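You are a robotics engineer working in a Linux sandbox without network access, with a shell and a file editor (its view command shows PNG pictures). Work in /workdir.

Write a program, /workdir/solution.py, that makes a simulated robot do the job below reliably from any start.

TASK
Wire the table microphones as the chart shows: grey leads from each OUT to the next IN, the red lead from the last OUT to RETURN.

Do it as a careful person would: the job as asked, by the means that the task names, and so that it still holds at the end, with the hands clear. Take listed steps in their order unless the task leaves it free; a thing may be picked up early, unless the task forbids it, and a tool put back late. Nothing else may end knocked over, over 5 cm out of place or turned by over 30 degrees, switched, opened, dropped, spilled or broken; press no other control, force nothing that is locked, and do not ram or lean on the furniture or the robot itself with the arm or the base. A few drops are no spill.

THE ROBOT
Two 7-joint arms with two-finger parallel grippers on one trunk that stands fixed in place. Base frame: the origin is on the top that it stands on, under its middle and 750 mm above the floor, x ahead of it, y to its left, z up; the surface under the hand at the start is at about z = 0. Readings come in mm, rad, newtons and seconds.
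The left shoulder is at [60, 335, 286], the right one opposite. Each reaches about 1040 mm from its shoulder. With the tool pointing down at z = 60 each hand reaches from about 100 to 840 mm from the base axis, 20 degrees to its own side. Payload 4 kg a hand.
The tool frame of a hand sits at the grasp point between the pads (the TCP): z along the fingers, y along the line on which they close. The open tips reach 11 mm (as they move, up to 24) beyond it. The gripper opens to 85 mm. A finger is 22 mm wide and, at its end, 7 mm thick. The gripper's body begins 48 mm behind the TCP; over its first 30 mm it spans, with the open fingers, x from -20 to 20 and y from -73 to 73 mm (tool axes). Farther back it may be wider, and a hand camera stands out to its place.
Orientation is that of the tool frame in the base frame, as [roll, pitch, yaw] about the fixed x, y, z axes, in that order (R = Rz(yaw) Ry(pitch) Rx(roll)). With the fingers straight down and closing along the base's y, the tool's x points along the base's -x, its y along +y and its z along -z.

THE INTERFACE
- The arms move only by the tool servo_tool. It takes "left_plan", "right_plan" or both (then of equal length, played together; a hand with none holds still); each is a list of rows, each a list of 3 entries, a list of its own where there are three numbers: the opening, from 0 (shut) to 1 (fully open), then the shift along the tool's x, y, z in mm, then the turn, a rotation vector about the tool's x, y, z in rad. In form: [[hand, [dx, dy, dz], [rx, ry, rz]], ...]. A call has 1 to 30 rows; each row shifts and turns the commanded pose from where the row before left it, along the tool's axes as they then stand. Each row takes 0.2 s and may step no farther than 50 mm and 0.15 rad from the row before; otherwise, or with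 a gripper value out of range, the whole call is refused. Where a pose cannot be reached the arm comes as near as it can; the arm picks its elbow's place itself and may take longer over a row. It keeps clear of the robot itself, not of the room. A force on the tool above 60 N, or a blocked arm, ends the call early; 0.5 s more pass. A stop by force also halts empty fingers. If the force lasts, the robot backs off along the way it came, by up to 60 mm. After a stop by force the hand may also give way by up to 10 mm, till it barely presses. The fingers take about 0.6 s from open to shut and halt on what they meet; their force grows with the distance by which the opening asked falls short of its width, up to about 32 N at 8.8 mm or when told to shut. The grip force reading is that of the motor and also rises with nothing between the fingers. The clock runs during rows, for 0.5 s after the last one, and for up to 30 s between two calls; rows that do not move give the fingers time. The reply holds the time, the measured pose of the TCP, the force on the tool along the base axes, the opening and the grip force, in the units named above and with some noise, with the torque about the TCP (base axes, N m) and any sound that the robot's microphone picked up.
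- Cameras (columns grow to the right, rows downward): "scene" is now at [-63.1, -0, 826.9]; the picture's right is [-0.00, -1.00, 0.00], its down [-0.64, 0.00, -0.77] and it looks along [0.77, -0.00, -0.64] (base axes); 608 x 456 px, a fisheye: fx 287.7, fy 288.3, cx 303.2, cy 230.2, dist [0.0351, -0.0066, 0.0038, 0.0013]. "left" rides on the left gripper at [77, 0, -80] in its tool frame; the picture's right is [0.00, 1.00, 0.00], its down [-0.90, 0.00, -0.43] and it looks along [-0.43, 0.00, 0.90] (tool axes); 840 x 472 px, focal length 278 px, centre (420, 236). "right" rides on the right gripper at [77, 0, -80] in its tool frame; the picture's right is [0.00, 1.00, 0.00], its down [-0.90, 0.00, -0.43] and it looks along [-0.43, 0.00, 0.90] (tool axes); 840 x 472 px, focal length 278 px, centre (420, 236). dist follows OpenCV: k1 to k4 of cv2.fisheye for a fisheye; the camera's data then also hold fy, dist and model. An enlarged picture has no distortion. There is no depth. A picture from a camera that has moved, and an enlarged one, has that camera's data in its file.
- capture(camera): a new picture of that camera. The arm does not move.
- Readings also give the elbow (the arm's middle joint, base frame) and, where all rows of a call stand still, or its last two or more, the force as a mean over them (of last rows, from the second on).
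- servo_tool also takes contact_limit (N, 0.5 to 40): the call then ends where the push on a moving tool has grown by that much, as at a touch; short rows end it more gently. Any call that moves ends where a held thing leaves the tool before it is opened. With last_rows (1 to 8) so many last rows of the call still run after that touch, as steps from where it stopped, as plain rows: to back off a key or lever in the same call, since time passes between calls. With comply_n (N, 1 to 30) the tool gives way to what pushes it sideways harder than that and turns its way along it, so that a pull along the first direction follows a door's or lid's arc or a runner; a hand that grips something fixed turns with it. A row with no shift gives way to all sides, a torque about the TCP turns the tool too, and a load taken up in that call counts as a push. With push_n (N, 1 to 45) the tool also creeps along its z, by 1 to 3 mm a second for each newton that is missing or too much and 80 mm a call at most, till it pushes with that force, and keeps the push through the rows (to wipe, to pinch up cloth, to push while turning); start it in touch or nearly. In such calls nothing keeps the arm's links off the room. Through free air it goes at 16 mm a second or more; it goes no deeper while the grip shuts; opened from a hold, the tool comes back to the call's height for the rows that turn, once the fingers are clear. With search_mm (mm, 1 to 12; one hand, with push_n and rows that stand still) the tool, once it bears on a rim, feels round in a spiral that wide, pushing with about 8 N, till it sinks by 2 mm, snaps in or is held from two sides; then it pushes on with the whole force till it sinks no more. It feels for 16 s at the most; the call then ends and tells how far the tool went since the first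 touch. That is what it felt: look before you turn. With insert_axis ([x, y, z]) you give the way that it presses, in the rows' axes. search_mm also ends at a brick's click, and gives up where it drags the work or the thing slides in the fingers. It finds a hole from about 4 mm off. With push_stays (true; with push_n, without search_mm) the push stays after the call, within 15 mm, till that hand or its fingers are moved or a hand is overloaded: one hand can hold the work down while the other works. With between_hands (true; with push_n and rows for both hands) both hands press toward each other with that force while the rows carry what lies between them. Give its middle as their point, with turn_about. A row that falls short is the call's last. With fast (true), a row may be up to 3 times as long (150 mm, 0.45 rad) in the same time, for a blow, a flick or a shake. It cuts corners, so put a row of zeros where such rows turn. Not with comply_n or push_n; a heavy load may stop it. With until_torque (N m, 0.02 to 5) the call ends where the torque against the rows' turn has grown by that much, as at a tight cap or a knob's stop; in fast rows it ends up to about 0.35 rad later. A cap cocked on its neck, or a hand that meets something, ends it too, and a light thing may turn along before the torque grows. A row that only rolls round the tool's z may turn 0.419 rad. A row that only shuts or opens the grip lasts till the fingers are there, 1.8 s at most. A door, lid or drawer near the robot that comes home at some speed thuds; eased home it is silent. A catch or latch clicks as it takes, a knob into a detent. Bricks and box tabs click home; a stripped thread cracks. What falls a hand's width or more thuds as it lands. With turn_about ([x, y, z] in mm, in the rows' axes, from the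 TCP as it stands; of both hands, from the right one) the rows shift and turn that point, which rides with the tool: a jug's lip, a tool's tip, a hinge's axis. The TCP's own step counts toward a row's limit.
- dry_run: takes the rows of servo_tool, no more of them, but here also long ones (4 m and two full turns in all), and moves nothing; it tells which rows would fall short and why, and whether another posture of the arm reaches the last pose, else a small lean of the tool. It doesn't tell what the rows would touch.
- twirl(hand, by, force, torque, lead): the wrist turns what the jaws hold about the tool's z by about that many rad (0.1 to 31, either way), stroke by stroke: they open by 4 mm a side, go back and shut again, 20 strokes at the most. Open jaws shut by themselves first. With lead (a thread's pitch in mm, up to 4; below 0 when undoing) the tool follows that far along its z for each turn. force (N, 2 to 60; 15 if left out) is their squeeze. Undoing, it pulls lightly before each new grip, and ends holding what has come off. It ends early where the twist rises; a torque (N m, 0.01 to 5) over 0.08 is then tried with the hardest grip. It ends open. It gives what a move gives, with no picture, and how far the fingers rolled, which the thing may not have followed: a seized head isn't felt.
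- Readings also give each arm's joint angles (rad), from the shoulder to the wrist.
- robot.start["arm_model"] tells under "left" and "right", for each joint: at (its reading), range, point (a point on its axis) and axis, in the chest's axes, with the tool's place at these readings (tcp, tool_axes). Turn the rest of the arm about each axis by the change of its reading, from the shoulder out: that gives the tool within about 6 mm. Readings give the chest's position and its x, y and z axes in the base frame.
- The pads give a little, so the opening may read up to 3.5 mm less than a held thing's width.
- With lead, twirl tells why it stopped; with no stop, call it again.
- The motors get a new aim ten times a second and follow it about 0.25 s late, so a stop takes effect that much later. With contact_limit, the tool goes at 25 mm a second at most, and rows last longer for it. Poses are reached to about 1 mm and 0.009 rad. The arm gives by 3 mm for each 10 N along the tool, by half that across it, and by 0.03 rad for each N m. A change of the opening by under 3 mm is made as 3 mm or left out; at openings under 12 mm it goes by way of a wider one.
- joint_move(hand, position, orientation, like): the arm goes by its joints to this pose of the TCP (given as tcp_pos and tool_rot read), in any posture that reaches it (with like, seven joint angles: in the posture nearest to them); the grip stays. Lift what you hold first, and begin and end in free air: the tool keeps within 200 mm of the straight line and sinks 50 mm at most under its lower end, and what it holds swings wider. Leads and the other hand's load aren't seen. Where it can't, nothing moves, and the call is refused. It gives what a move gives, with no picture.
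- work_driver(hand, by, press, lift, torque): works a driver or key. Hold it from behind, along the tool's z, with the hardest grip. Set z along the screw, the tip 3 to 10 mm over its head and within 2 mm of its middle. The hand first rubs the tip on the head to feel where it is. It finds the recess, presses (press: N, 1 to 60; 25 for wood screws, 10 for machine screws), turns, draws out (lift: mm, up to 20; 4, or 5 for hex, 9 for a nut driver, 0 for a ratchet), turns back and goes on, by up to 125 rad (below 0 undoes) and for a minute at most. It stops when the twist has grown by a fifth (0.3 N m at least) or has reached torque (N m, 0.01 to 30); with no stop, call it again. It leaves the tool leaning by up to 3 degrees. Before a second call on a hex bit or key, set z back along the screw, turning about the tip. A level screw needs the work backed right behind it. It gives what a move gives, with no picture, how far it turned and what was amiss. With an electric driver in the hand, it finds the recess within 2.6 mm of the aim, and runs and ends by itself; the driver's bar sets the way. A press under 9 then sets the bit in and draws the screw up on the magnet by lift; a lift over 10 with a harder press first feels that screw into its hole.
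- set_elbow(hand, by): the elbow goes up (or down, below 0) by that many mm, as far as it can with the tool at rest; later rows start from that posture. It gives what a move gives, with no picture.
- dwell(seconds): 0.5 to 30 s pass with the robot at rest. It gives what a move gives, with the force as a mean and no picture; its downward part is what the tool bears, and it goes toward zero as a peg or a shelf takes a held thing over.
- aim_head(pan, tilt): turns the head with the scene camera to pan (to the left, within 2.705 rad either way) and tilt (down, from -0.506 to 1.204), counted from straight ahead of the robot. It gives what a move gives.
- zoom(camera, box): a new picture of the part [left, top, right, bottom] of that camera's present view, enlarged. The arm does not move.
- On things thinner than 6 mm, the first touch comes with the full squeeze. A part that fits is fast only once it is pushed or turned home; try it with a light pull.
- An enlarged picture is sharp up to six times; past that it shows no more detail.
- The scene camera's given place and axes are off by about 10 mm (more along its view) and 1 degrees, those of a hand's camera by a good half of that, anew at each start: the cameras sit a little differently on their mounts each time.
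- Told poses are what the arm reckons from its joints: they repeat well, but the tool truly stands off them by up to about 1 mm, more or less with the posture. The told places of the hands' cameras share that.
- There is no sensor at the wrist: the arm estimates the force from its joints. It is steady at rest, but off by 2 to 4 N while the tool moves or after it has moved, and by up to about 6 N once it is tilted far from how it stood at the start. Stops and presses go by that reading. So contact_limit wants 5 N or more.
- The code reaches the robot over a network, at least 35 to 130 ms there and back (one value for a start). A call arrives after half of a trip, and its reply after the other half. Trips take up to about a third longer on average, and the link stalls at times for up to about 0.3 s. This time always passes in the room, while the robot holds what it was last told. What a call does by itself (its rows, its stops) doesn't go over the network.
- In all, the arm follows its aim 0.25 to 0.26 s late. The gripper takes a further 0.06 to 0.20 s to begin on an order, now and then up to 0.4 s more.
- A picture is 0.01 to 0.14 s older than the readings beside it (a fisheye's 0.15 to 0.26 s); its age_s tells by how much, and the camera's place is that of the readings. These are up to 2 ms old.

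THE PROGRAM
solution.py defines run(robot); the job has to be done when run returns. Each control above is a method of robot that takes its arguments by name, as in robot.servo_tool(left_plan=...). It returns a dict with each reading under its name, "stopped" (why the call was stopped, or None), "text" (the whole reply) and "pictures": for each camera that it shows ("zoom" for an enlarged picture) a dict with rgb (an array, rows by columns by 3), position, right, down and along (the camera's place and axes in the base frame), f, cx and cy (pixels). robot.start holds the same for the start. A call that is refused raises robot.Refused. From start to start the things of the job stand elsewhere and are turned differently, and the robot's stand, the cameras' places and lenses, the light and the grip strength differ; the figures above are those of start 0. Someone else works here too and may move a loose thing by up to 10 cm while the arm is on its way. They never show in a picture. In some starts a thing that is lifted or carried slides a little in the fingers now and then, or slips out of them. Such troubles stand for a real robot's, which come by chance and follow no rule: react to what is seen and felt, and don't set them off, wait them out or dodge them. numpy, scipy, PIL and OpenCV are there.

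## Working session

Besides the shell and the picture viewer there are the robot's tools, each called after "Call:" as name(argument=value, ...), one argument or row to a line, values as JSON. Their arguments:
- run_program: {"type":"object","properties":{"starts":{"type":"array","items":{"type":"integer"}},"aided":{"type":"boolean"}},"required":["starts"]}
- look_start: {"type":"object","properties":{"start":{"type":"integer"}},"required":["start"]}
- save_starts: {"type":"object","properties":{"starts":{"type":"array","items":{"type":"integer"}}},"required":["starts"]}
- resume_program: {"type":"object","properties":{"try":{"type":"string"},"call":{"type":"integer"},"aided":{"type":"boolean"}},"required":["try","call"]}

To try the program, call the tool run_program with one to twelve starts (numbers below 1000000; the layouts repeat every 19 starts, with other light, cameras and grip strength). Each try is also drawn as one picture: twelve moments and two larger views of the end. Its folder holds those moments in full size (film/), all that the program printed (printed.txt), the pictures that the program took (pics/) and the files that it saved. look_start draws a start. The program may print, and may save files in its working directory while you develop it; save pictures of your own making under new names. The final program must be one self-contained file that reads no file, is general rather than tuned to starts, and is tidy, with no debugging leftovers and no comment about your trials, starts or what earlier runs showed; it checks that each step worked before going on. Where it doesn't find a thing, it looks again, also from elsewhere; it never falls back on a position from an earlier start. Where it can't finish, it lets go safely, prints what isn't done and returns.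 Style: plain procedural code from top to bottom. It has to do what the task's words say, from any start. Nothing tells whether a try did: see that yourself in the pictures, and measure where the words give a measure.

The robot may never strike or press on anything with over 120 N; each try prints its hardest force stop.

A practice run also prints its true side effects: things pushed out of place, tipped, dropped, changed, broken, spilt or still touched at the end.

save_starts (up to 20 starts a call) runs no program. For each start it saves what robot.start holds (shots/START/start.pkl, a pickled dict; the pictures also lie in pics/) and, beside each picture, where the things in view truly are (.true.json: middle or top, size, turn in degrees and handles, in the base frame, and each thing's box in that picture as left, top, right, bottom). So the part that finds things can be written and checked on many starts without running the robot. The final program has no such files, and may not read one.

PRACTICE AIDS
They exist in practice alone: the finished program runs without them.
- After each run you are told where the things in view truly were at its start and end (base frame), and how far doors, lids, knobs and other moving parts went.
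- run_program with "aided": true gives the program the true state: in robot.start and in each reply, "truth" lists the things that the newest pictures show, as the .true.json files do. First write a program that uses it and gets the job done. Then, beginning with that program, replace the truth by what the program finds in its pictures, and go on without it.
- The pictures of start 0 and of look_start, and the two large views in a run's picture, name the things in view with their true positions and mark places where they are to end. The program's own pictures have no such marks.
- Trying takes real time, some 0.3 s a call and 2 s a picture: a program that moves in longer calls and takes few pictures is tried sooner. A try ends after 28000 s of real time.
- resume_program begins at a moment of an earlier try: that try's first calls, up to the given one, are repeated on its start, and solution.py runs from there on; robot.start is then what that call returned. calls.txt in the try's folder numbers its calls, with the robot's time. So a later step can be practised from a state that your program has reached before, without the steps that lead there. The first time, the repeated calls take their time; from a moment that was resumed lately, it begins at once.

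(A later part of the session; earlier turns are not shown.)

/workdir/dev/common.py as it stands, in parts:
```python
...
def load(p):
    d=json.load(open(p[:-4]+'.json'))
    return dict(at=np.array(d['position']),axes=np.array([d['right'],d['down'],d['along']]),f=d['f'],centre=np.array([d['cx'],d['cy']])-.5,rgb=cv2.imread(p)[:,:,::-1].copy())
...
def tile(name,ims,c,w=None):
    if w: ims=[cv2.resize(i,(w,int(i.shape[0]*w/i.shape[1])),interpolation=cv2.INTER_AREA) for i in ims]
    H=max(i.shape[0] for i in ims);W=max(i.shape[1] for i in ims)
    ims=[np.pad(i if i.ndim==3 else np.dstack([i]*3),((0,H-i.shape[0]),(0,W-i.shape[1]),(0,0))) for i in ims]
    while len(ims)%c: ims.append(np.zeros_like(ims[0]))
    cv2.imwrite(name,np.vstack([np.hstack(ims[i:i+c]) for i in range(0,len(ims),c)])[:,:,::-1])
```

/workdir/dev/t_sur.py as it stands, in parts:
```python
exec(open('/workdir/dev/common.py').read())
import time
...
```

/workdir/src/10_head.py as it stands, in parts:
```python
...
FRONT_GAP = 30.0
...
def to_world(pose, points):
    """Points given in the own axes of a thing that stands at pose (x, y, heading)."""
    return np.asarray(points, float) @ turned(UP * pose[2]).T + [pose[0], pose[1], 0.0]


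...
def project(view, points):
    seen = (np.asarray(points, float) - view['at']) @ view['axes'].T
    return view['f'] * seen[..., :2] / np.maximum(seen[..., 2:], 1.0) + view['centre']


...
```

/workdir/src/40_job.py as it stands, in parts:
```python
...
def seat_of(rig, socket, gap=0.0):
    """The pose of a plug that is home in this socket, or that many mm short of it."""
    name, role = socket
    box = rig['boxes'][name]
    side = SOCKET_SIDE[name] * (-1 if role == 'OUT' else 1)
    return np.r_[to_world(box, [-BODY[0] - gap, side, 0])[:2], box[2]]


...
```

```bash
cd /workdir && cat src/20_row.py src/25_leads.py dev/hook.py dev/hooked.txt dev/common.py; cat runs/013_start0/printed.txt
```

```text
# ---------------------------------------------------------------- finding the boxes

def grid(pose, xs, ys, height):
    """Points of a level plane, with rows along the pose's heading and columns to its left."""
    return to_world(pose, corners(xs, ys, [height])).reshape(len(xs), len(ys), 3)


def log_colours(view):
    return np.log(blur(view['rgb'], 0.8) + 8.0)


def against_table(colours, table):
    """Brightness, blueness and greenness of log colours, each counted from the table's."""
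    red, green, blue = np.moveaxis(colours - table, -1, 0)
    return (red + green + blue) / 3, blue - red, green - (red + blue) / 2


def label_likeness(name, light, blue, green):
    if name == 'MIC 1':
        return ramp(-blue, -0.05, 0.2) * ramp(green, 0.03, 0.1)
    if name == 'MIC 2':
        return ramp(green, 0.05, 0.18) * ramp(blue, 0.05, 0.2)
    if name == 'MIC 3':
        return ramp(blue, 0.42, 0.65) * ramp(green, -0.25, -0.17)
    return ramp(light, -0.25, 0.05) * ramp(blue, 0.1, 0.2) * ramp(-blue, -0.55, -0.4)


def peaks(score, radius, least):
    """Indices of the local maxima of a map, the highest first."""
    tops = np.argwhere((score >= cv2.dilate(score, np.ones((2 * radius + 1,) * 2))) & (score > least))
    return [tuple(top) for top in tops[np.argsort(-score[tuple(tops.T)])]]


def find_row(view):
    """Rough poses of the boxes from the nearest row of three coloured labels; the chart's lie farther off."""
    points = grid((0, 0, 0), np.arange(-100, 950, 3), np.arange(-750, 750, 3), BOX_TOP)
    colours = sample(log_colours(view), project(view, points), np.nan)
    near = np.hypot(points[..., 0] - 400, points[..., 1]) < 300
    measures = np.nan_to_num(against_table(colours, np.nanmedian(colours[near], 0)))
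    labels = [[points[top][:2] for top in peaks(blur(label_likeness(name, *measures), 11), 25, 0.12)[:6]]
              for name in BOXES[1:]]
    rows = []
    for first, second, third in itertools.product(*labels):
        gaps = np.linalg.norm([second - first, third - second], axis=1)
        if 110 < gaps.min() and gaps.max() < 290 and gaps.sum() > 280 and (second - first) @ (third - second) > 0:
            rows.append([first + 0.54 * (first - third), first, second, third])
    if not rows:
        return None
    row = min(rows, key=lambda places: np.linalg.norm(places[1:], axis=1).sum())
    heading = bearing(row[3] - row[1]) + np.pi / 2
    return {name: np.r_[place - direction(heading)[:2] * LABEL_DEPTH / 2, heading] for name, place in zip(BOXES, row)}


def match(layers, pattern, angles, cell):
    """For each cell of the maps, the pattern's best score over the angles, and that angle.

    The pattern lists patches: layer, weight, from and to along the heading, from and to on both sides.
    """
    reach = np.ceil(max(np.hypot(max(-patch[2], patch[3]), patch[5]) for patch in pattern) / cell)
    offsets = np.arange(-reach, reach + 1) * cell
    best, best_angle = np.full((2, *layers[0].shape), -np.inf, np.float32)
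    for angle in angles:
        along, aside, _ = np.moveaxis(grid((0, 0, -angle), offsets, offsets, 0), -1, 0)
        kernels = np.zeros((len(layers), *along.shape), np.float32)
        for layer, weight, back, front, inner, outer in pattern:
            inside = np.min([along - back, front - along, np.abs(aside) - inner, outer - np.abs(aside)], 0)
            patch = ramp(inside, -cell / 2, cell / 2)
            kernels[layer] += weight * patch / patch.sum()
        score = sum(cv2.filter2D(np.float32(layer), -1, kernel) for layer, kernel in zip(layers, kernels))
        best_angle[score > best] = angle
        best = np.maximum(best, score)
    return best, best_angle


def table_colour(view, pose):
    """The log colour of the table, from the part before the pose that the view shows."""
    pixels = project(view, grid(pose, np.arange(-250, -10, 4), np.arange(-200, 200, 4), 0))
    return np.nanmedian(sample(log_colours(view), pixels, np.nan).reshape(-1, 3), 0)


def find_box(view, name, guess):
    """A box's pose from its label, with the dark front before it and the dark top behind, or None."""
    points = grid(guess, np.arange(-200, 240, 2), np.arange(-250, 250, 2), BOX_TOP)
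    colours = sample(log_colours(view), project(view, points), np.nan)
    measures = against_table(colours, table_colour(view, guess))
    label, dark = np.nan_to_num([label_likeness(name, *measures), ramp(-measures[0], 0.2, 0.7)])
    side = BOX_WIDTH[name] / 2
    pattern = [(0, 0.4, 0, 8, -1, side), (0, 0.4, LABEL_DEPTH - 8, LABEL_DEPTH, -1, side),
               (0, 0.3, 0, LABEL_DEPTH, side - 10, side), (0, -0.3, 0, LABEL_DEPTH, side + 1, side + 10),
               (0, -0.3, -10, -2, -1, side), (0, -0.3, LABEL_DEPTH + 1, LABEL_DEPTH + 9, -1, side),
               (1, 0.2, -12, -3, -1, side), (1, 0.1, LABEL_DEPTH + 2, LABEL_DEPTH + 12, -1, side)]
    score, angle = match([label, dark], pattern, np.arange(-0.6, 0.61, 0.04), 2.0)
    score -= np.linalg.norm(points[..., :2] - guess[:2], axis=-1) / 1000
    top = np.unravel_index(np.argmax(score), score.shape)
    return np.r_[points[top][:2], guess[2] + angle[top]] if score[top] > 0.6 else None


def socket_edges(side):
    """The outlines of a socket's light frame and of its dark hole, in the box's axes."""
    middle, edges = np.array([0.0, side, SOCKET_HEIGHT]), []
    for (wide, high), outward in ((SOCKET_FRAME, -1), (SOCKET_HOLE, 1)):
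        for sign in (1, -1):
            edges += [edge(middle + [0, 1.5 - wide, sign * high], middle + [0, wide - 1.5, sign * high],
                           [0, 0, sign * outward], 10),
                      edge(middle + [0, sign * wide, 1.5 - high], middle + [0, sign * wide, high - 1.5],
                           [0, sign * outward, 0], 10)]
    return np.concatenate(edges)


def fit_box(view, name, guess):
    """A box's exact pose from its two sockets, or None."""
    def locate(pose, points):
        return project(view, to_world(pose, points))

    light = np.log(blur(view['rgb'].mean(2), 0.8) + 20.0)
    edges = np.concatenate([socket_edges(SOCKET_SIDE[name]), socket_edges(-SOCKET_SIDE[name])])
    scale = view['f'] / np.linalg.norm(view['at'] - to_world(guess, [0, 0, SOCKET_HEIGHT]))
    poses = guess + corners(np.arange(-9, 9.1, 1.5), np.arange(-9, 9.1, 1.5), np.arange(-0.08, 0.09, 0.04))
    contrast = edge_contrast(light, np.stack([locate(pose, edges[::2]) for pose in poses]), 1.5 * scale)
    best = poses[np.argmax(np.clip(contrast, -0.3, 0.6).sum(1))]
    pose, good = fit_edges(light, edges, locate, best, [5, 5, 0.08], (max(2.0, 1.5 * scale), 2.0), 0.12)
    shares = [part.mean() for part in np.split(good, 2)]
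    return pose if max(shares) > 0.6 and min(shares) > 0.15 else None


# ---------------------------------------------------------------- finding the leads

def lead_likeness(light, blue, green):
    """How much each pixel looks like a grey lead and like the red one."""
    return ramp(blue, 0.07, 0.22) * ramp(light, -0.95, -0.6), ramp(-green, 0.15, 0.4) * ramp(-blue, 0.2, 0.6)


def disc(diameter):
    return cv2.getStructuringElement(cv2.MORPH_ELLIPSE, (diameter, diameter))


def map_table(view, boxes, corner, depth, width):
    """What lies on a part of the table, seen from above at 1 mm a cell. The part begins at the corner's pose."""
    colours = log_colours(view)
    for name, pose in boxes.items():
        side = BOX_WIDTH[name] / 2 + 2
        outline = project(view, to_world(pose, corners([-2, BOX_DEPTH[name]], [-side, side], [0, BOX_TOP])))
        cv2.fillConvexPoly(colours, cv2.convexHull(np.int32(np.clip(outline, -9999, 9999))), (np.nan,) * 3)
    points = grid(corner, np.arange(depth), np.arange(width), LYING_HEIGHT)
    colours = sample(colours, project(view, points), np.nan)
    seen = np.isfinite(colours[..., 0])
    measures = np.nan_to_num(against_table(colours, np.median(colours[seen], 0) if seen.any() else 0.0))
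    grey, red = np.float32(lead_likeness(*measures))
    taken = ~seen | (np.abs(measures[1]) > 0.14) | (measures[0] < -1.0) | (measures[0] > 0.6)
    bulky, wide = [cv2.morphologyEx(np.uint8(taken), cv2.MORPH_OPEN, disc(size)) for size in (11, 33)]
    tint = blur(np.abs(measures[1]), 1.0)
    crest = ramp(tint / np.maximum(cv2.dilate(tint, disc(5)), 0.01), 0.6, 0.92)
    return {'corner': corner, 'points': points, 'grey': grey * (1 - wide), 'red': red, 'crest': np.float32(crest),
            'taken': np.float32(taken & seen), 'bulky': np.float32(bulky)}


def on_map(table, layer, points, outside=0.0):
    return sample(table[layer], to_own(table['corner'], points)[..., 1::-1], outside)


def find_plugs(table, colour, angles):
    """Poses of the plugs that lie on the map, the clearest first: a body, its shoulders, a boot and a cable."""
    pattern = [(0, 0.5, -12, 12, -1, 6), (0, 0.5, -14, -4, 3, 7), (0, 0.2, -28, -15, -1, 2.5),
               (0, -0.4, -27, -19, 6, 11), (0, -0.2, 31, 39, -1, 5), (1, -0.4, -12, 22, 13, 18)]
    layer = np.minimum(table[colour] + (0.75 * cv2.dilate(table['red'], disc(5)) if colour == 'grey' else 0.0), 1.0)
    score, angle = match([layer, table['taken']], pattern, angles, 1.0)
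    score *= (blur(table[colour], 5.0) > 0.22) & (blur(table['bulky'], 4.0) > 0.7)
    plugs = [np.r_[table['points'][top][:2], table['corner'][2] + angle[top]] for top in peaks(score, 14, 0.75)]
    return [plug for plug in plugs if has_cable(table, colour, plug)]


def has_cable(table, colour, plug):
    steps = follow_cable(table, colour, boot_of(plug), 36)
    thick = on_map(table, 'bulky', cable_run(steps, len(steps)) * [1, 1, 0], 1.0)
    return steps[-1][1][0] < 14 and thick.mean() < 0.7


def boot_of(plug):
    """Where the cable leaves a plug, and its heading there."""
    return np.r_[to_world(plug, [BOOT_END, 0, 0])[:2], plug[2] + np.pi]


def follow_cable(table, colour, boot, length):
    """The likeliest runs of the cable that leaves a boot (x, y, heading).

    Gives for each step the runs' ends, their costs and the ends of the step before that they come from.
    """
    crossing = cv2.dilate(table['red' if colour == 'grey' else 'grey'], disc(3))
    table = {**table, 'cable': np.maximum(table[colour] * table['crest'], 0.65 * crossing)}
    ends = boot + corners([-2, 0, 2], [-2, 0, 2], np.arange(-0.6, 0.61, 0.2))
    costs, steps = np.zeros(len(ends)), []
    bends = np.array([-0.3, -0.15, -0.05, 0.0, 0.05, 0.15, 0.3])
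    for _ in range(int(length / CABLE_STEP)):
        parents = np.repeat(np.arange(len(ends)), len(bends))
        bend = np.tile(bends, len(ends))
        heading = ends[parents, 2] + bend
        ends = np.c_[ends[parents, :2] + CABLE_STEP * np.c_[np.cos(heading), np.sin(heading)], heading]
        costs = costs[parents] + CABLE_STEP * (1 - on_map(table, 'cable', ends * [1, 1, 0])) + 5 * bend ** 2
        ranked = np.argsort(costs)
        cells = np.round(ends[ranked] / [1.5, 1.5, 0.15]) @ [1e7, 1e3, 1]
        kept = ranked[np.sort(np.unique(cells, return_index=True)[1])[:2500]]
        ends, costs = ends[kept], costs[kept]
        steps.append((ends, costs, parents[kept]))
    return steps


def cable_run(steps, count, index=0):
    """The poses along one of the runs of so many steps."""
    run = []
    for ends, _, parents in reversed(steps[:count]):
        run.insert(0, ends[index])
        index = parents[index]
    return np.array(run)


def link_cost(steps, plug):
    """How unlikely it is that a followed grey cable ends at this plug, after its known length."""
    boot = boot_of(plug)[:2]
    return min((costs + np.maximum(np.linalg.norm(ends[:, :2] - boot, axis=1) - 4, 0)
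                + 10 * np.maximum(np.abs(wrap(ends[:, 2] - plug[2])) - 0.5, 0)).min()
               + 0.5 * max(abs((number + 1) * CABLE_STEP - GREY_CABLE) - 10, 0)
               for number, (ends, costs, _) in enumerate(steps))


def is_covered(table, colour, plug):
    """Whether a cable of the other colour lies on the plug, or something bulky where the fingers go."""
    top = to_world(plug, corners(np.arange(-11, 10 if colour == 'red' else 22), np.arange(-4, 5), [0]))
    return (on_map(table, 'grey' if colour == 'red' else 'red', top).mean() > 0.08
            or beside(table, 'bulky', plug, 15, 24) > 0.1)


def beside(table, layer, pose, inner, outer):
    """The share of a layer under the fingers' place on either side of a pose, whichever is larger."""
    return max(on_map(table, layer, to_world(pose, corners(np.arange(-14, 13), side * np.arange(inner, outer), [0])),
                      1.0).mean() for side in (1, -1))


def is_seated(view, colour, seat):
    """Whether the picture shows a plug at its seat in a socket; None where the seat is out of view."""
    points = to_world(seat, np.r_[corners(np.arange(-10, 9), [-4, 0, 4], [SOCKET_HEIGHT + 5]),
                                  corners(np.arange(-23, -14), [-1, 0, 1], [SOCKET_HEIGHT + 2])])
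    colours = sample(log_colours(view), project(view, points), np.nan)
    if np.isnan(colours).any():
        return None
    grey, red = lead_likeness(*against_table(colours, table_colour(view, seat)))
    return (grey if colour == 'grey' else red).mean() > 0.6


# ---- dev hooks
import pickle as _pk, time as _tm, traceback as _tb
_LOG = open('log.txt', 'w')
_VIEWS = []
_DEPTH = [0]
def _f(x):
    if isinstance(x, np.ndarray):
        return '[' + ' '.join('%.4g' % round(v, 2) for v in x.ravel()[:6]) + (' ..' if x.size > 6 else '') + ']'
    if isinstance(x, dict): return '{}'
    if isinstance(x, (list, tuple)): return '(' + ','.join(_f(v) for v in x[:4]) + (',..%d' % len(x) if len(x) > 4 else '') + ')'
    if isinstance(x, float): return '%.3g' % x
    return str(x)
def _log(*a):
    _LOG.write('  ' * _DEPTH[0] + ' '.join(_f(v) for v in a) + '\n'); _LOG.flush()
def _wrap(name):
    fn = globals()[name]
    def inner(*a, **k):
        _log('>', name, *[v for v in a if not isinstance(v, dict)])
        _DEPTH[0] += 1
        try:
            r = fn(*a, **k)
        except Miss as e:
            _DEPTH[0] -= 1; _log('<', name, 'MISS', str(e)); raise
        _DEPTH[0] -= 1
        if r is not None or name.startswith(('plan', 'fi')): _log('<', name, r)
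        return r
    globals()[name] = inner
for _n in _HOOKED.split():
    _wrap(_n)
_look = look
def look(rig, hand, target, span):
    v = _look(rig, hand, target, span)
    import sys
    tag = sys._getframe(1).f_code.co_name
    _VIEWS.append(dict({k: x for k, x in v.items() if k != 'rgb'}, tag=tag, call=_N[0], hand=hand, target=target, boxes=dict(rig['boxes']), seated=set(rig['seated']), held=rig.get('held'), width=float(reading(rig, hand, 'grip_width')), mount=rig['mount'][hand]))
    _log('look', len(_VIEWS) - 1, tag, 'call', _N[0])
    _pk.dump(_VIEWS, open('views.pkl', 'wb'))
    return v
_N = [0]
class _Spy:
    def __init__(s, r): s.r = r; s.start = r.start; s.Refused = r.Refused
    def __getattr__(s, n):
        def f(**k):
            _N[0] += 1
            try:
                r = getattr(s.r, n)(**k)
            except s.r.Refused as e:
                _log('#%d' % _N[0], n, 'REFUSED', str(e)[:200]); raise
            if n == 'dry_run':
                _log('#%d' % _N[0], 'dry', len(list(k.values())[0]), r['text'][:260].replace('\n', ' | '))
            elif n not in ('zoom', 'capture', 'aim_head'):
                for h in HANDS:
                    if h + '_plan' in k or k.get('hand') == h:
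                        g = lambda q: np.array(r[h + '_' + q], float)
                        _log('#%d' % _N[0], h[0].upper(), len(k.get(h + '_plan', [])), *[f'{a}={b}' for a, b in k.items() if 'plan' not in a], g('tcp_pos'), 'F', g('contact_force').round(), 'w', g('grip_width'), 'el', g('elbow').round(), 'q7', g('joint angles')[6], (r['stopped'] or '')[:90], r.get('heard') or '', *[l[:200] for l in r['text'].split('\n') if not l.startswith(('left_', 'right_', 'left joints', 'right joints', 'time', 'chest', 'head', 'stopped', 'heard'))])
            return r
        return f
_run = run
def run(robot):
    t = _tm.time()
    _run(_Spy(robot))
    print('real', round(_tm.time() - t), 'cpu', round(_tm.process_time()))
serve survey calibrate choose_plug plan_insertion hold_down measure_box pick_plug push_home drag_cable clear_away is_covered find_plugs fit_box is_seated
import json,glob,pickle,cv2,numpy as np,sys
np.set_printoptions(precision=2,suppress=True,linewidth=200)
for f in sorted(glob.glob('/workdir/src/*.py')): exec(compile(open(f).read(),f,'exec'))
def load(p):
    d=json.load(open(p[:-4]+'.json'))
    return dict(at=np.array(d['position']),axes=np.array([d['right'],d['down'],d['along']]),f=d['f'],centre=np.array([d['cx'],d['cy']])-.5,rgb=cv2.imread(p)[:,:,::-1].copy())
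def truth(s):
    seen={}
    for c in ['scene','left','right']:
        for t in json.load(open(f'/workdir/shots/{s%19}/pics/000_{c}.true.json'))['things']:
            seen[(t['name'],tuple(t['centre']))]=t
    boxes={};plugs=[]
    for t in seen.values():
        if 'yaw' not in t: continue
        h=np.radians(t['yaw']+90)
        for n,k in zip(BOXES,('contr','yellow','green','blue')):
            if t['name'].startswith(k): boxes[n]=np.r_[(np.array(t['centre'])-(65 if k=='contr' else 82.5)*direction(h))[:2],wrap(h)]
        if 'plug' in t['name']: plugs.append((t['name'].split()[0],np.r_[t['centre'][:2],wrap(h)]))
    return boxes,plugs
def tile(name,ims,c,w=None):
    if w: ims=[cv2.resize(i,(w,int(i.shape[0]*w/i.shape[1])),interpolation=cv2.INTER_AREA) for i in ims]
    H=max(i.shape[0] for i in ims);W=max(i.shape[1] for i in ims)
    ims=[np.pad(i if i.ndim==3 else np.dstack([i]*3),((0,H-i.shape[0]),(0,W-i.shape[1]),(0,0))) for i in ims]
    while len(ims)%c: ims.append(np.zeros_like(ims[0]))
    cv2.imwrite(name,np.vstack([np.hstack(ims[i:i+c]) for i in range(0,len(ims),c)])[:,:,::-1])
MIC 1 IN - the plug did not snap in
MIC 1 IN - the plug did not snap in
MIC 2 IN - the plug did not snap in
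MIC 3 IN - the plug did not snap in
MIC 3 IN - the plug did not snap in
MIC 3 IN - the plug did not snap in
MIC 3 IN - the plug did not snap in
not done: [('MIC 3', 'OUT'), ('CONTROL', 'RETURN')]
real 709 cpu 58
```

View /workdir/runs/013_start0/film.png

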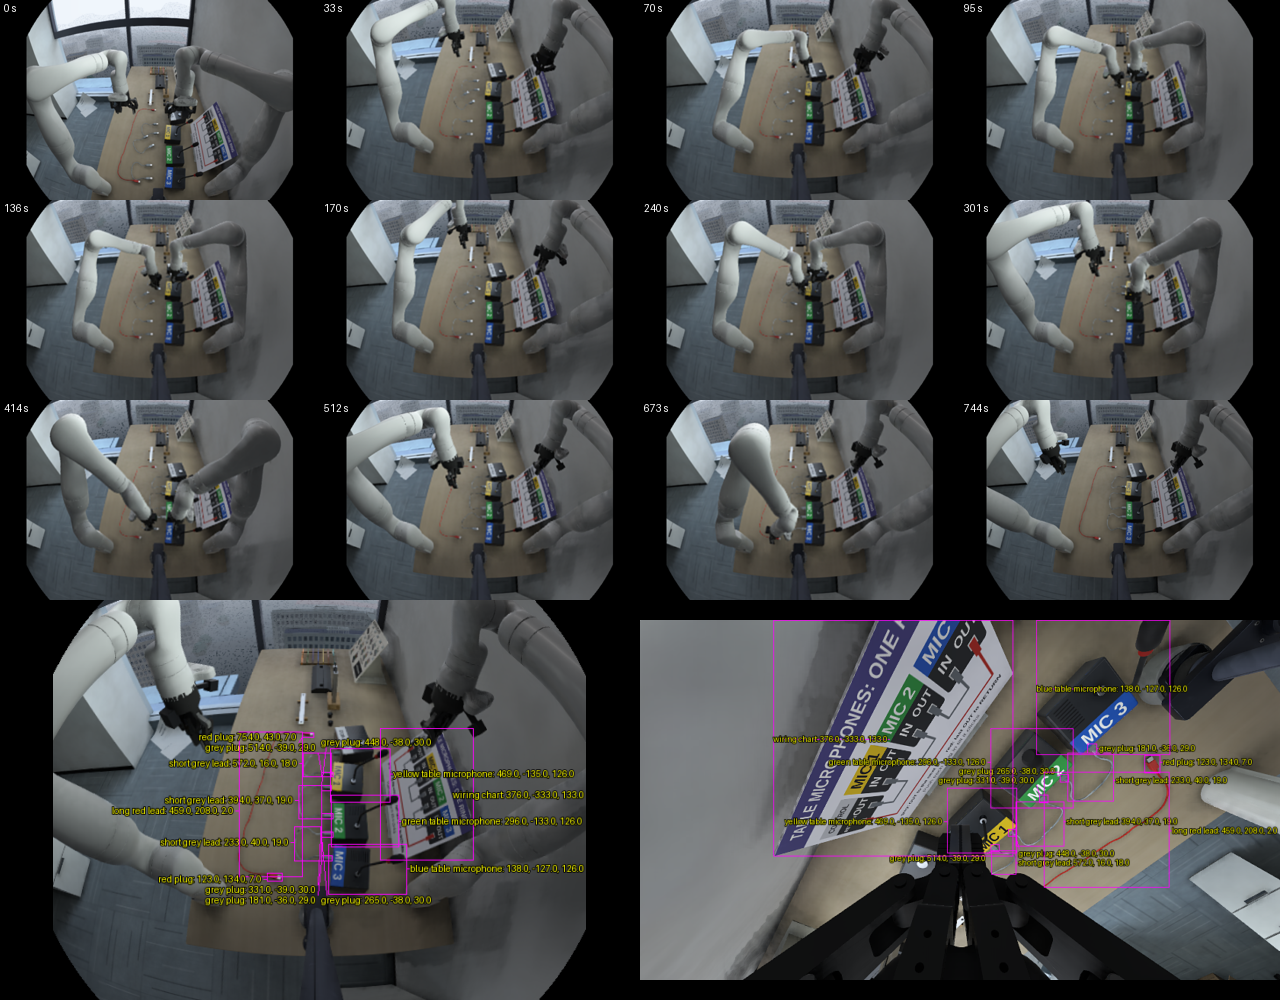

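```bash
cd /workdir && grep -n "serve" runs/013_start0/log.txt | head -40; sed -n 1,135p runs/013_start0/log.txt | cut -c1-210
```

```text
3:> serve (CONTROL,OUT) 0
61:> serve (MIC 1,IN) 0
111:< serve MISS the plug did not snap in
119:> serve (MIC 1,IN) 0
172:< serve MISS the plug did not snap in
180:> serve (MIC 1,IN) 1
234:> serve (MIC 1,OUT) 0
293:> serve (MIC 2,IN) 0
351:< serve MISS the plug did not snap in
359:> serve (MIC 2,IN) 0
421:> serve (MIC 2,OUT) 0
479:> serve (MIC 3,IN) 0
535:< serve MISS the plug did not snap in
543:> serve (MIC 3,IN) 0
599:< serve MISS the plug did not snap in
607:> serve (MIC 3,IN) 1
659:< serve MISS the plug did not snap in
667:> serve (MIC 3,IN) 1
721:< serve MISS the plug did not snap in
729:> serve (MIC 3,IN) 2
778:> serve (MIC 3,OUT) 0
815:> serve (MIC 3,OUT) 0
853:> serve (MIC 3,OUT) 0
891:> serve (MIC 3,OUT) 0
929:> serve (MIC 3,OUT) 0
#1 L 5 [330.5 279.9 400.4] F [0 2 -1] w [85.3] el [19 328 705] q7 3.01  
#2 R 6 [330.8 -279.5 400.2] F [0 -0 -0] w [85.3] el [22 -338 705] q7 2.98  
> serve (CONTROL,OUT) 0
  > survey (CONTROL,OUT) 0
    > calibrate left
      #5 L 2 [330.5 280 400.4] F [0 2 -1] w [85.3] el [19 328 705] q7 3.01  
      #6 L 30 [329.5 279.4 399.4] F [0 2 -2] w [85.3] el [17 314 704] q7 -0.84  
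      #7 L 18 [390.3 157.5 89.5] F [0 1 -2] w [85.3] el [290 335 638] q7 -2.59  
    #9 L 9 [554.7 120.8 332.1] F [0 2 -2] w [85.3] el [302 354 630] q7 -2.19  
    look 0 survey call 10
    > fit_box CONTROL [658.8 -86.75 4.9]
    < fit_box [660.8 -86.47 4.89]
    > fit_box MIC 1 [480.1 -51.09 4.58]
    < fit_box [478.7 -53.36 4.58]
    > fit_box MIC 2 [299.2 -48.95 4.7]
    < fit_box [298 -51.2 4.69]
  < survey ({},{})
  > choose_plug (CONTROL,OUT)
    > find_plugs grey [-3.14 -2.97 -2.79 -2.62 -2.44 -2.27 ..]
    < find_plugs ([501.2 15.07 -1.57],[242.1 59.53 -1.57],[594.2 21.27 -1.39],[389.1 46.84 -1.05],..5)
  < choose_plug ([594.2 21.27 -1.39],[589.3 47.82 1.8 588.6 50.74 1.8 ..])
  > is_covered grey [594.2 21.27 -1.39]
  < is_covered False
  > plan_insertion (CONTROL,OUT) [594.2 21.27 -1.39] 1.8
    #11 dry 15 every row is in reach
  < plan_insertion (left,0.25,[680.1 -138.9 89.3 8.03 0 0])
  > calibrate left
  > hold_down right [680.1 -138.9 89.3 8.03 0 0]
    #12 R 30 [329.8 -281.1 399.2] F [1 1 -0] w [0] el [19 -328 705] q7 -0.833  
    #13 R 18 [679.5 -139 114.3] F [0 0 0] w [0] el [411 -277 511] q7 -1.85  
    #14 R 2 [679.8 -139.8 96.3] F [0 -0 0] w [0] el [415 -277 505] q7 -1.85  
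    #15 R 6 contact_limit=6 [679.8 -139.5 89.8] F [0 -0 2] w [0] el [417 -276 503] q7 -1.85 stopped in row 6 (right hand): the force on the tool changed by as much as was asked; the  
    #16 R 5 push_n=24 push_stays=True [679.8 -139.5 89.7] F [-10 -4 24] w [0] el [416 -276 503] q7 -1.85  
  > measure_box left (CONTROL,OUT) 0.25
    #17 L 10 [649.6 -25 79.5] F [-1 3 -1] w [85.3] el [425 259 482] q7 -2.43  
    look 1 measure_box call 18
    > fit_box CONTROL [660.8 -86.47 4.89]
    < fit_box [659.7 -87.39 4.88]
  > pick_plug left (CONTROL,OUT) [594.2 21.27 -1.39] 0.25 1.8
    #19 L 5 [592.4 28.4 87.3] F [1 2 -1] w [26] el [394 307 541] q7 -2.46  
    look 2 pick_plug call 20
    > find_plugs grey [-0.4 -0.36 -0.32 -0.28 -0.24 -0.2 ..]
    < find_plugs ([592.4 19.93 -1.47])
    #21 L 2 [592.4 27.3 44.3] F [0 1 -1] w [26] el [416 309 510] q7 -2.39  
    #22 L 5 contact_limit=8 [591.1 28.4 27.5] F [0 3 0] w [26] el [418 305 505] q7 -2.41  
    #23 L 2 [591.5 27.4 26.5] F [0 2 -0] w [26] el [420 305 502] q7 -2.4  
    #24 L 2 [591.6 27.4 26.9] F [0 3 0] w [15.3] el [420 305 502] q7 -2.4  
  < pick_plug [592.4 19.93 -1.47]
  #25 L 13 [611.5 -42.9 50.6] F [1 0 -1] w [15.3] el [420 251 489] q7 -2.52  
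  look 3 plug_in call 26
  > push_home left (CONTROL,OUT) 0.25 1.89
    #27 L 5 [614.2 -58.9 50] F [2 1 0] w [15.3] el [421 238 482] q7 -2.52  
    #28 L 2 [614.4 -57.5 50.4] F [2 1 0] w [15.3] el [421 239 483] q7 -2.51  
    #29 L 22 contact_limit=20 [617.8 -76.5 50.5] F [0 1 -2] w [15.3] el [420 218 473] q7 -2.52 stopped in row 22 (left hand): the force on the tool changed by as much as was asked; the  snap
  < push_home True
> clear_away
  #30 L 2 [617.2 -76.5 50.2] F [0 0 -2] w [26.7] el [420 220 474] q7 -2.52  
  #31 L 4 [615.7 -66.5 103.8] F [1 1 -1] w [26.7] el [404 229 506] q7 -2.51  
  #32 R 3 [680.1 -139.3 104.5] F [2 0 -1] w [0] el [412 -275 509] q7 -1.84  
  #33 R 11 [330 -279.7 399.2] F [0 0 -1] w [0] el [18 -327 705] q7 -1.63  
> serve (MIC 1,IN) 0
  > survey (MIC 1,IN) 0
    > calibrate left
    #34 L 9 [578.1 92 333] F [-1 2 -2] w [85.3] el [330 323 609] q7 -2.12  
    look 4 survey call 35
    > fit_box CONTROL [659.7 -87.39 4.88]
    < fit_box [661.4 -90.38 4.98]
    > is_seated grey [619.4 -88.47 4.98]
    < is_seated True
    > fit_box MIC 1 [479.2 -49.4 4.58]
    < fit_box [478.3 -53.51 4.58]
    > fit_box MIC 2 [298 -49.2 4.69]
    < fit_box [297.4 -51.37 4.69]
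  < survey ({},{})
  > choose_plug (MIC 1,IN)
    > find_plugs grey [-3.14 -2.97 -2.79 -2.62 -2.44 -2.27 ..]
    < find_plugs ([498.3 3.08 4.11],[467 94.65 5.34],[388.1 45.35 5.16],[242.8 60.15 4.81],..5)
  < choose_plug ([498.3 3.08 4.11],[514 25.01 7.06 516.1 27.1 7.06 ..])
  > is_covered grey [498.3 3.08 4.11]
  < is_covered False
  > plan_insertion (MIC 1,IN) [498.3 3.08 4.11] 1.8
    #36 dry 11 every row is in reach
  < plan_insertion (left,0.25,[521.7 -105.8 89.3 7.72 0 0])
  > calibrate left
  > hold_down right [521.7 -105.8 89.3 7.72 0 0]
    #37 R 12 [522.4 -106.6 114.1] F [1 -0 -0] w [0] el [331 -279 603] q7 -2.42  
    #38 R 2 [521.6 -105.7 97.5] F [1 0 -0] w [0] el [337 -275 598] q7 -2.43  
    #39 R 6 contact_limit=6 [521.5 -105.6 90] F [0 0 2] w [0] el [340 -273 594] q7 -2.43 stopped in row 5 (right hand): the force on the tool changed by as much as was asked; the  
    #40 R 5 push_n=24 push_stays=True [521.7 -105.5 89.8] F [-6 -4 24] w [0] el [340 -272 595] q7 -2.43  
  > measure_box left (MIC 1,IN) 0.25
    #41 L 10 [486.8 8.3 80.3] F [0 1 -2] w [85.3] el [372 303 567] q7 -2.3  
    look 5 measure_box call 42
    > fit_box MIC 1 [478.3 -53.51 4.58]
    < fit_box [478.1 -53.93 4.58]
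  > pick_plug left (MIC 1,IN) [498.3 3.08 4.11] 0.25 1.8
    #43 L 7 [502.6 9.5 86.4] F [0 2 -2] w [26] el [404 315 528] q7 -1.87  
    look 6 pick_plug call 44
    > find_plugs grey [-0.4 -0.36 -0.32 -0.28 -0.24 -0.2 ..]
    < find_plugs ([497.5 3.64 4.07])
    #45 L 2 [501.9 9.3 45.1] F [0 1 -1] w [26] el [419 310 504] q7 -1.83  
    #46 L 5 contact_limit=8 [502.2 9.9 26.4] F [-1 0 -2] w [26] el [424 306 496] q7 -1.83  
    #47 L 2 [502.4 10 26.9] F [-1 0 -1] w [15.3] el [424 306 496] q7 -1.83  
  < pick_plug [497.5 3.64 4.07]
  #48 L 14 [517.3 -7.8 49.8] F [0 1 -2] w [15.3] el [398 287 533] q7 -2.28  
  look 7 plug_in call 49
  > push_home left (MIC 1,IN) 0.25 1.89
    #50 L 5 [516 -21.9 50.6] F [0 2 -1] w [15.3] el [396 273 533] q7 -2.3  
    #51 L 22 contact_limit=20 [514.2 -33.8 49.5] F [-0 4 -2] w [15.3] el [398 272 530] q7 -2.29 stopped in row 17 (left hand): the force on the tool changed by as much as was asked (hand 
    #52 L 14 contact_limit=27 [514.3 -34.1 49.4] F [-0 3 -4] w [14.8] el [397 269 530] q7 -2.29 stopped in row 14 (left hand): the force on the tool changed by as much as was asked (hand 
  < push_home False
< serve MISS the plug did not snap in
> clear_away
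  #53 L 9 [520.9 15.2 52.3] F [1 0 -4] w [14.8] el [389 290 545] q7 -2.24  
  #54 L 6 contact_limit=6 [522 16.9 26.8] F [1 0 -2] w [14.8] el [402 295 529] q7 -2.23  
  #55 L 2 [522 16.9 27] F [1 0 -2] w [26.7] el [402 295 529] q7 -2.23  
  #56 L 4 [523.2 28.1 80.8] F [0 1 -1] w [26.7] el [379 312 559] q7 -2.19  
  #57 R 3 [522.2 -106.5 105.2] F [1 0 -1] w [0] el [334 -275 601] q7 -2.4  
  #58 R 12 [328.1 -279.9 399] F [1 -0 -0] w [0] el [17 -329 704] q7 -2.09  
> serve (MIC 1,IN) 0
  > survey (MIC 1,IN) 0
    > calibrate left
    #59 L 8 [577.3 90 332] F [-2 2 -1] w [85.3] el [327 318 611] q7 -2.1  
    look 8 survey call 60
    > fit_box CONTROL [660.4 -86.53 4.9]
    < fit_box [661 -89.91 4.98]
    > is_seated grey [619 -87.82 4.98]
    < is_seated True
    > fit_box MIC 1 [478.6 -49.96 4.58]
    < fit_box [478.3 -53.18 4.58]
    > fit_box MIC 2 [299.5 -47.42 4.69]
    < fit_box [297.2 -51.1 4.69]
  < survey ({},{})
  > choose_plug (MIC 1,IN)
    > find_plugs grey [-3.14 -2.97 -2.79 -2.62 -2.44 -2.27 ..]
    < find_plugs ([466.4 95.5 5.33],[387.3 46.57 5.16],[519.3 3.05 4.28],[242 61.05 4.81],..6)
```

```bash
cd /workdir && grep -A6 "> push_home" runs/013_start0/log.txt | grep -v "^--" | cut -c1-150 | grep -v "clear_away\|serve" | sed 's/stopped in row/sr/; s/(left hand): the force on the tool changed by as much as was asked//; s/ el \[[^]]*\]//' ; grep "snap" runs/013_start0/log.txt | grep "#" | cut -c1-20
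```

```text
  > push_home left (CONTROL,OUT) 0.25 1.89
    #27 L 5 [614.2 -58.9 50] F [2 1 0] w [15.3] q7 -2.52  
    #28 L 2 [614.4 -57.5 50.4] F [2 1 0] w [15.3] q7 -2.51  
    #29 L 22 contact_limit=20 [617.8 -76.5 50.5] F [0 1 -2] w [15.3] q7 -2.52 sr 22 (left hand): the force on the tool ch
  < push_home True
  #30 L 2 [617.2 -76.5 50.2] F [0 0 -2] w [26.7] q7 -2.52  
  > push_home left (MIC 1,IN) 0.25 1.89
    #50 L 5 [516 -21.9 50.6] F [0 2 -1] w [15.3] q7 -2.3  
    #51 L 22 contact_limit=20 [514.2 -33.8 49.5] F [-0 4 -2] w [15.3] q7 -2.29 sr 17 (left hand): the force on the tool c
    #52 L 14 contact_limit=27 [514.3 -34.1 49.4] F [-0 3 -4] w [14.8] q7 -2.29 sr 14 (left hand): the force on the tool c
  < push_home False
  > push_home left (MIC 1,IN) 0.25 2.29
    #78 L 5 [516.2 -22.3 50.9] F [-1 1 -0] w [15.3] q7 -2.27  
    #79 L 22 contact_limit=20 [514.5 -34.3 49.7] F [-1 3 -1] w [15.3] q7 -2.26 sr 18 (left hand): the force on the tool c
    #80 L 14 contact_limit=27 [514.7 -34.7 49.7] F [-1 3 -2] w [15.3] q7 -2.25 sr 14 (left hand): the force on the tool c
  < push_home False
  > push_home left (MIC 1,IN) 0.25 1.99
    #104 L 5 [516.2 -22.4 50.4] F [2 1 -2] w [14.8] q7 -2.22  
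    #105 L 22 contact_limit=20 [514.6 -33.4 49.7] F [-1 5 -2] w [14.8] q7 -2.21 sr 18 (left hand): the force on the tool 
    #106 L 14 contact_limit=27 [515.1 -36.2 49.3] F [0 -3 -3] w [14.8] q7 -2.2 sr 14 (left hand): the force on the tool c
  < push_home True
  #107 L 2 [516.1 -33.2 49.5] F [0 6 -1] w [26.7] q7 -2.21  
  > push_home left (MIC 1,OUT) 0.25 2.09
    #127 L 5 [452.8 -12.9 50.5] F [0 1 -1] w [14.8] q7 -2.24  
    #128 L 2 [452.3 -12.8 50.5] F [-0 1 -1] w [14.8] q7 -2.23  
    #129 L 22 contact_limit=20 [449.1 -33.4 50.6] F [-0 -0 -2] w [14.8] q7 -2.26 sr 22 (left hand): the force on the tool
  < push_home True
  #130 L 2 [449.3 -32.5 49.5] F [0 2 -1] w [26.7] q7 -2.25  
  > push_home left (MIC 2,IN) 0.25 1.89
    #152 L 5 [331.4 -16.1 50.5] F [0 1 -1] w [14.8] q7 -2.5  
    #153 L 22 contact_limit=20 [330.9 -28.8 49.1] F [-1 6 2] w [14.8] q7 -2.48 sr 16 (left hand): the force on the tool c
    #154 L 13 contact_limit=27 [330.7 -29.5 49.1] F [-1 6 1] w [14.8] q7 -2.48 sr 11 (left hand): the force on the tool c
  < push_home False
  > push_home left (MIC 2,IN) 0.25 1.69
    #178 L 5 [331.1 -15.6 50.1] F [-2 -0 -1] w [14.8] q7 -2.53  
    #179 L 22 contact_limit=20 [331.2 -27.4 49.7] F [-1 6 0] w [14.8] q7 -2.52 sr 18 (left hand): the force on the tool c
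    #180 L 14 contact_limit=27 [331.2 -32.6 48.8] F [-1 3 -5] w [14.8] q7 -2.49 sr 14 (left hand): the force on the tool 
  < push_home True
  #181 L 2 [330.9 -31.9 48.6] F [-2 6 -3] w [26.7] q7 -2.49  
  > push_home left (MIC 2,OUT) 0.25 2.69
    #201 L 5 [265.5 -14 51] F [0 1 -1] w [14.8] q7 -2.59  
    #202 L 22 contact_limit=20 [264.8 -33.9 51.5] F [-2 3 3] w [14.8] q7 -2.6 sr 21 (left hand): the force on the tool ch
  < push_home True
  #203 L 2 [264.9 -33.9 50.4] F [-2 1 -0] w [26.7] q7 -2.6  
  #204 L 4 [265.4 -23 104.9] F [-0 2 -2] w [26.7] q7 -2.56  
  > push_home left (MIC 3,IN) 0.25 1.49
    #224 L 5 [184.8 -13.5 49.5] F [-1 3 -1] w [15.3] q7 -2.6  
    #225 L 2 [185.8 -13.6 49.5] F [-0 3 -1] w [15.3] q7 -2.59  
    #226 L 2 [185.7 -13.4 50.5] F [-0 3 -1] w [15.3] q7 -2.59  
    #227 L 2 [185.7 -13.4 50.4] F [-0 2 -1] w [15.3] q7 -2.59  
    #228 L 22 contact_limit=20 [183.7 -26.7 48.6] F [0 6 -0] w [14.8] q7 -2.58 sr 18 (left hand): the force on the tool c
    #229 L 13 contact_limit=27 [183.5 -26.6 48.5] F [-1 10 -3] w [14.8] q7 -2.57 sr 11 (left hand): the force on the tool
  > push_home left (MIC 3,IN) 0.25 2.19
    #253 L 5 [185.4 -13.4 50] F [-0 1 -3] w [14.8] q7 -2.66  
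    #254 L 2 [185.4 -13.3 50.1] F [-0 2 -3] w [14.8] q7 -2.66  
    #255 L 2 [185.7 -14.3 51.1] F [0 2 -2] w [14.8] q7 -2.65  
    #256 L 2 [185.5 -13.2 51] F [0 2 -2] w [14.8] q7 -2.65  
    #257 L 22 contact_limit=20 [183.2 -27 49.2] F [2 4 -6] w [14.8] q7 -2.64 sr 18 (left hand): the force on the tool cha
    #258 L 13 contact_limit=27 [183.1 -28.2 49.1] F [2 4 -4] w [14.8] q7 -2.63 sr 11 (left hand): the force on the tool c
  > push_home left (MIC 3,IN) 0.25 1.59
    #281 L 5 [184.9 -13 50] F [-1 3 -2] w [14.8] q7 -2.62  
    #282 L 22 contact_limit=20 [182.9 -27.2 48.5] F [-1 6 -1] w [14.8] q7 -2.61 sr 18 (left hand): the force on the tool 
    #283 L 13 contact_limit=27 [182.9 -27.2 48.5] F [-1 5 -2] w [14.8] q7 -2.6 sr 11 (left hand): the force on the tool c
  < push_home False
  > push_home left (MIC 3,IN) 0.25 1.69
    #308 L 5 [184.5 -14 50.3] F [1 2 0] w [15.3] q7 -2.65  
    #309 L 22 contact_limit=20 [183 -27.8 48.8] F [2 3 -4] w [15.3] q7 -2.63 sr 18 (left hand): the force on the tool cha
    #310 L 13 contact_limit=27 [182.5 -29.1 48.7] F [1 4 -3] w [14.8] q7 -2.62 sr 13 (left hand): the force on the tool c
  < push_home False
  > push_home left (MIC 3,IN) 0.25 1.89
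    #335 L 5 [184.8 -13.8 50.1] F [1 1 -1] w [14.8] q7 -2.73  
    #336 L 22 contact_limit=20 [182.7 -26.3 49.1] F [1 6 -2] w [14.8] q7 -2.61 sr 17 (left hand): the force on the tool c
    #337 L 13 contact_limit=27 [181.7 -31.8 49.3] F [5 29 2] w [14.8] q7 -2.6  snap
  < push_home True
  #338 L 2 [182.2 -32.3 48.4] F [5 31 0] w [27.6] q7 -2.6  
    #29 L 22 contact
    #106 L 14 contac
    #129 L 22 contac
    #180 L 14 contac
    #202 L 22 contac
    #337 L 13 contac
```

```bash
cd /workdir && cat > dev/v_inhand.py <<'E'
import sys; sys.path.insert(0,'/workdir/dev')
from common import *
run_dir=sys.argv[1]; tag=sys.argv[2] if len(sys.argv)>2 else 'plug_in'
V=pickle.load(open(run_dir+'/views.pkl','rb'))
ims=[]
for v in V:
    if v['tag']!=tag: continue
    im=cv2.imread(f"{run_dir}/pics/{v['call']:03d}_zoom.png")[:,:,::-1].copy()
    if v['held']:
        hand,lean,height,socket=v['held']
        rig={'boxes':v['boxes']}
        seat=seat_of(rig,socket,FRONT_GAP)
        for pts in ([[25,-5.85,34],[25,5.85,34]],[[13,-7.5,36.5],[13,7.5,36.5]]):
            p=project(v,to_world(seat,pts)); cv2.line(im,tuple(np.int32(p[0])),tuple(np.int32(p[1])),(255,0,255),1)
        seat=seat_of(rig,socket,0)
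        p=project(v,to_world(seat,[[13,-6.5,34.5],[13,6.5,34.5],[13,6.5,25.5],[13,-6.5,25.5]])); cv2.polylines(im,[np.int32(p)],True,(0,255,0),1)
        H,W=im.shape[:2]
        im=im[:,W//2-W//6:W//2+W//6].copy()
        cv2.putText(im,f"{v['call']} {socket}",(3,15),0,0.5,(255,255,0),1)
    ims.append(im)
print(ims[0].shape)
tile('/tmp/a.png',ims,7,260)
E
python dev/v_inhand.py runs/013_start0
```

```text
[ WARN:0@0.307] global loadsave.cpp:275 findDecoder imread_('runs/013_start0/pics/049_zoom.png'): can't open/read file: check file path/integrity
Traceback (most recent call last):
  File "/workdir/dev/v_inhand.py", line 8, in <module>
    im=cv2.imread(f"{run_dir}/pics/{v['call']:03d}_zoom.png")[:,:,::-1].copy()
       ~~~~~~~~~~~~~~~~~~~~~~~~~~~~~~~~~~~~~~~~~~~~~~~~~~~~~~^^^^^^^^^^
TypeError: 'NoneType' object is not subscriptable
```

View /tmp/a.png

```text
The path /tmp/a.png does not exist. Please provide a valid path.
```

```bash
cd /workdir && ls runs/013_start0/pics | head -70 | tr '\n' ' '; head -30 runs/013_start0/calls.txt; sed -n 778,815p runs/013_start0/log.txt | cut -c1-260
```

```text
000_left.json 000_left.png 000_right.json 000_right.png 000_scene.json 000_scene.png 005_zoom.json 005_zoom.png 010_zoom.json 010_zoom.png 013_zoom.json 013_zoom.png 024_zoom.json 024_zoom.png 026_zoom.json 026_zoom.png 033_zoom.json 033_zoom.png 045_zoom.json 045_zoom.png 054_zoom.json 054_zoom.png 057_zoom.json 057_zoom.png 063_zoom.json 063_zoom.png 077_zoom.json 077_zoom.png 086_zoom.json 086_zoom.png 088_zoom.json 088_zoom.png 098_zoom.json 098_zoom.png 111_zoom.json 111_zoom.png 120_zoom.json 120_zoom.png 122_zoom.json 122_zoom.png 129_zoom.json 129_zoom.png 139_zoom.json 139_zoom.png 147_zoom.json 147_zoom.png 150_zoom.json 150_zoom.png 155_zoom.json 155_zoom.png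 165_zoom.json 165_zoom.png 173_zoom.json 173_zoom.png 175_zoom.json 175_zoom.png 183_zoom.json 183_zoom.png 195_zoom.json 195_zoom.png 203_zoom.json 203_zoom.png 205_zoom.json 205_zoom.png 212_zoom.json 212_zoom.png 222_zoom.json 222_zoom.png 229_zoom.json 229_zoom.png 1 2.4 s servo_tool
2 4.9 s servo_tool
3 6.2 s aim_head
4 6.2 s zoom
5 8.1 s servo_tool
6 14.8 s servo_tool
7 18.9 s servo_tool
8 19.0 s zoom
9 22.3 s servo_tool
10 22.4 s zoom
11 25.4 s dry_run
12 33.4 s servo_tool
13 37.6 s servo_tool
14 38.6 s servo_tool
15 40.4 s servo_tool
16 41.9 s servo_tool
17 44.5 s servo_tool
18 44.6 s zoom
19 46.3 s servo_tool
20 46.4 s zoom
21 47.5 s servo_tool
22 49.1 s servo_tool
23 50.1 s servo_tool
24 51.3 s servo_tool
25 54.4 s servo_tool
26 54.5 s zoom
27 56.1 s servo_tool
28 57.1 s servo_tool
29 62.0 s servo_tool
30 63.3 s servo_tool
> serve (MIC 3,OUT) 0
  > survey (MIC 3,OUT) 0
    > calibrate left
    #342 L 9 [217.8 113 333.3] F [-2 1 -0] w [85.3] el [2 375 700] q7 -2.23  
    look 52 survey call 343
    > fit_box MIC 1 [480.3 -50.58 4.59]
    < fit_box [480.5 -54.9 4.59]
    > is_seated grey [514.8 -45.9 4.59]
    < is_seated True
    > is_seated grey [449.3 -38.09 4.59]
    < is_seated True
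    > fit_box MIC 2 [297.7 -47.8 4.69]
    < fit_box None
    > fit_box MIC 3 [149.8 -42.73 4.6]
    < fit_box [147.8 -45.99 4.6]
    > is_seated grey [182.1 -36.91 4.6]
    < is_seated True
  < survey ({},{})
  > choose_plug (MIC 3,OUT)
    > find_plugs red [-3.14 -2.97 -2.79 -2.62 -2.44 -2.27 ..]
    < find_plugs ([128.8 129.1 4.48])
  < choose_plug ([128.8 129.1 4.48],[134.3 153.4 7.87 134.3 156.4 7.87 ..])
  > is_covered red [128.8 129.1 4.48]
  < is_covered False
  > plan_insertion (MIC 3,OUT) [128.8 129.1 4.48] 1.8
  < plan_insertion None
  > drag_cable (MIC 3,OUT) [134.3 153.4 7.87 134.3 156.4 7.87 ..]
    #344 dry 10 every row is in reach
    #345 L 30 [297 260.3 388.1] F [-0 1 -3] w [16.8] el [11 372 702] q7 1.19  
    #346 L 11 [133.6 162.1 85] F [-0 1 -0] w [16.8] el [151 160 660] q7 -0.051  
    #347 L 2 [133.5 160.6 43.2] F [-3 2 -2] w [16.8] el [163 114 632] q7 -0.122  
    #348 L 5 contact_limit=8 [134.6 160.5 26.9] F [-2 1 -1] w [16.8] el [166 96 620] q7 -0.148  
    #349 L 2 [134.5 160.5 26.9] F [-2 0 -2] w [2.8] el [162 95 620] q7 -0.161  
    #350 L 2 [128.7 161.7 29.8] F [-1 -1 -2] w [2.8] el [162 99 622] q7 -0.159  
> clear_away
  #351 L 2 [128.5 162.1 29.7] F [-1 -1 -3] w [26.7] el [162 99 622] q7 -0.159  
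  #352 L 4 [128.1 143.8 81.5] F [0 -0 -2] w [26.7] el [152 150 655] q7 -0.075  
> serve (MIC 3,OUT) 0
```

```bash
cd /workdir && cat >> dev/common.py <<'E'
def views(run_dir):
    V=pickle.load(open(run_dir+'/views.pkl','rb'))
    P=sorted(glob.glob(run_dir+'/pics/*_zoom.png'),key=lambda p:int(p.split('/')[-1].split('_')[0]))
    J=[json.load(open(p[:-4]+'.json')) for p in P]
    k=0
    for v in V:
        while not(abs(J[k]['f']-v['f'])<0.6 and abs(J[k]['cx']-.5-v['centre'][0])<0.6 and abs(J[k]['cy']-.5-v['centre'][1])<0.6): k+=1
        v['path']=P[k]; k+=1
    return V
def rgb(v):
    v['rgb']=cv2.imread(v['path'])[:,:,::-1].copy(); return v['rgb']
E
sed -i "s|^V=pickle.*|V=views(run_dir)|; s|im=cv2.imread.*|im=rgb(v)|" dev/v_inhand.py && python dev/v_inhand.py runs/013_start0
```

```text
(472, 280, 3)
```

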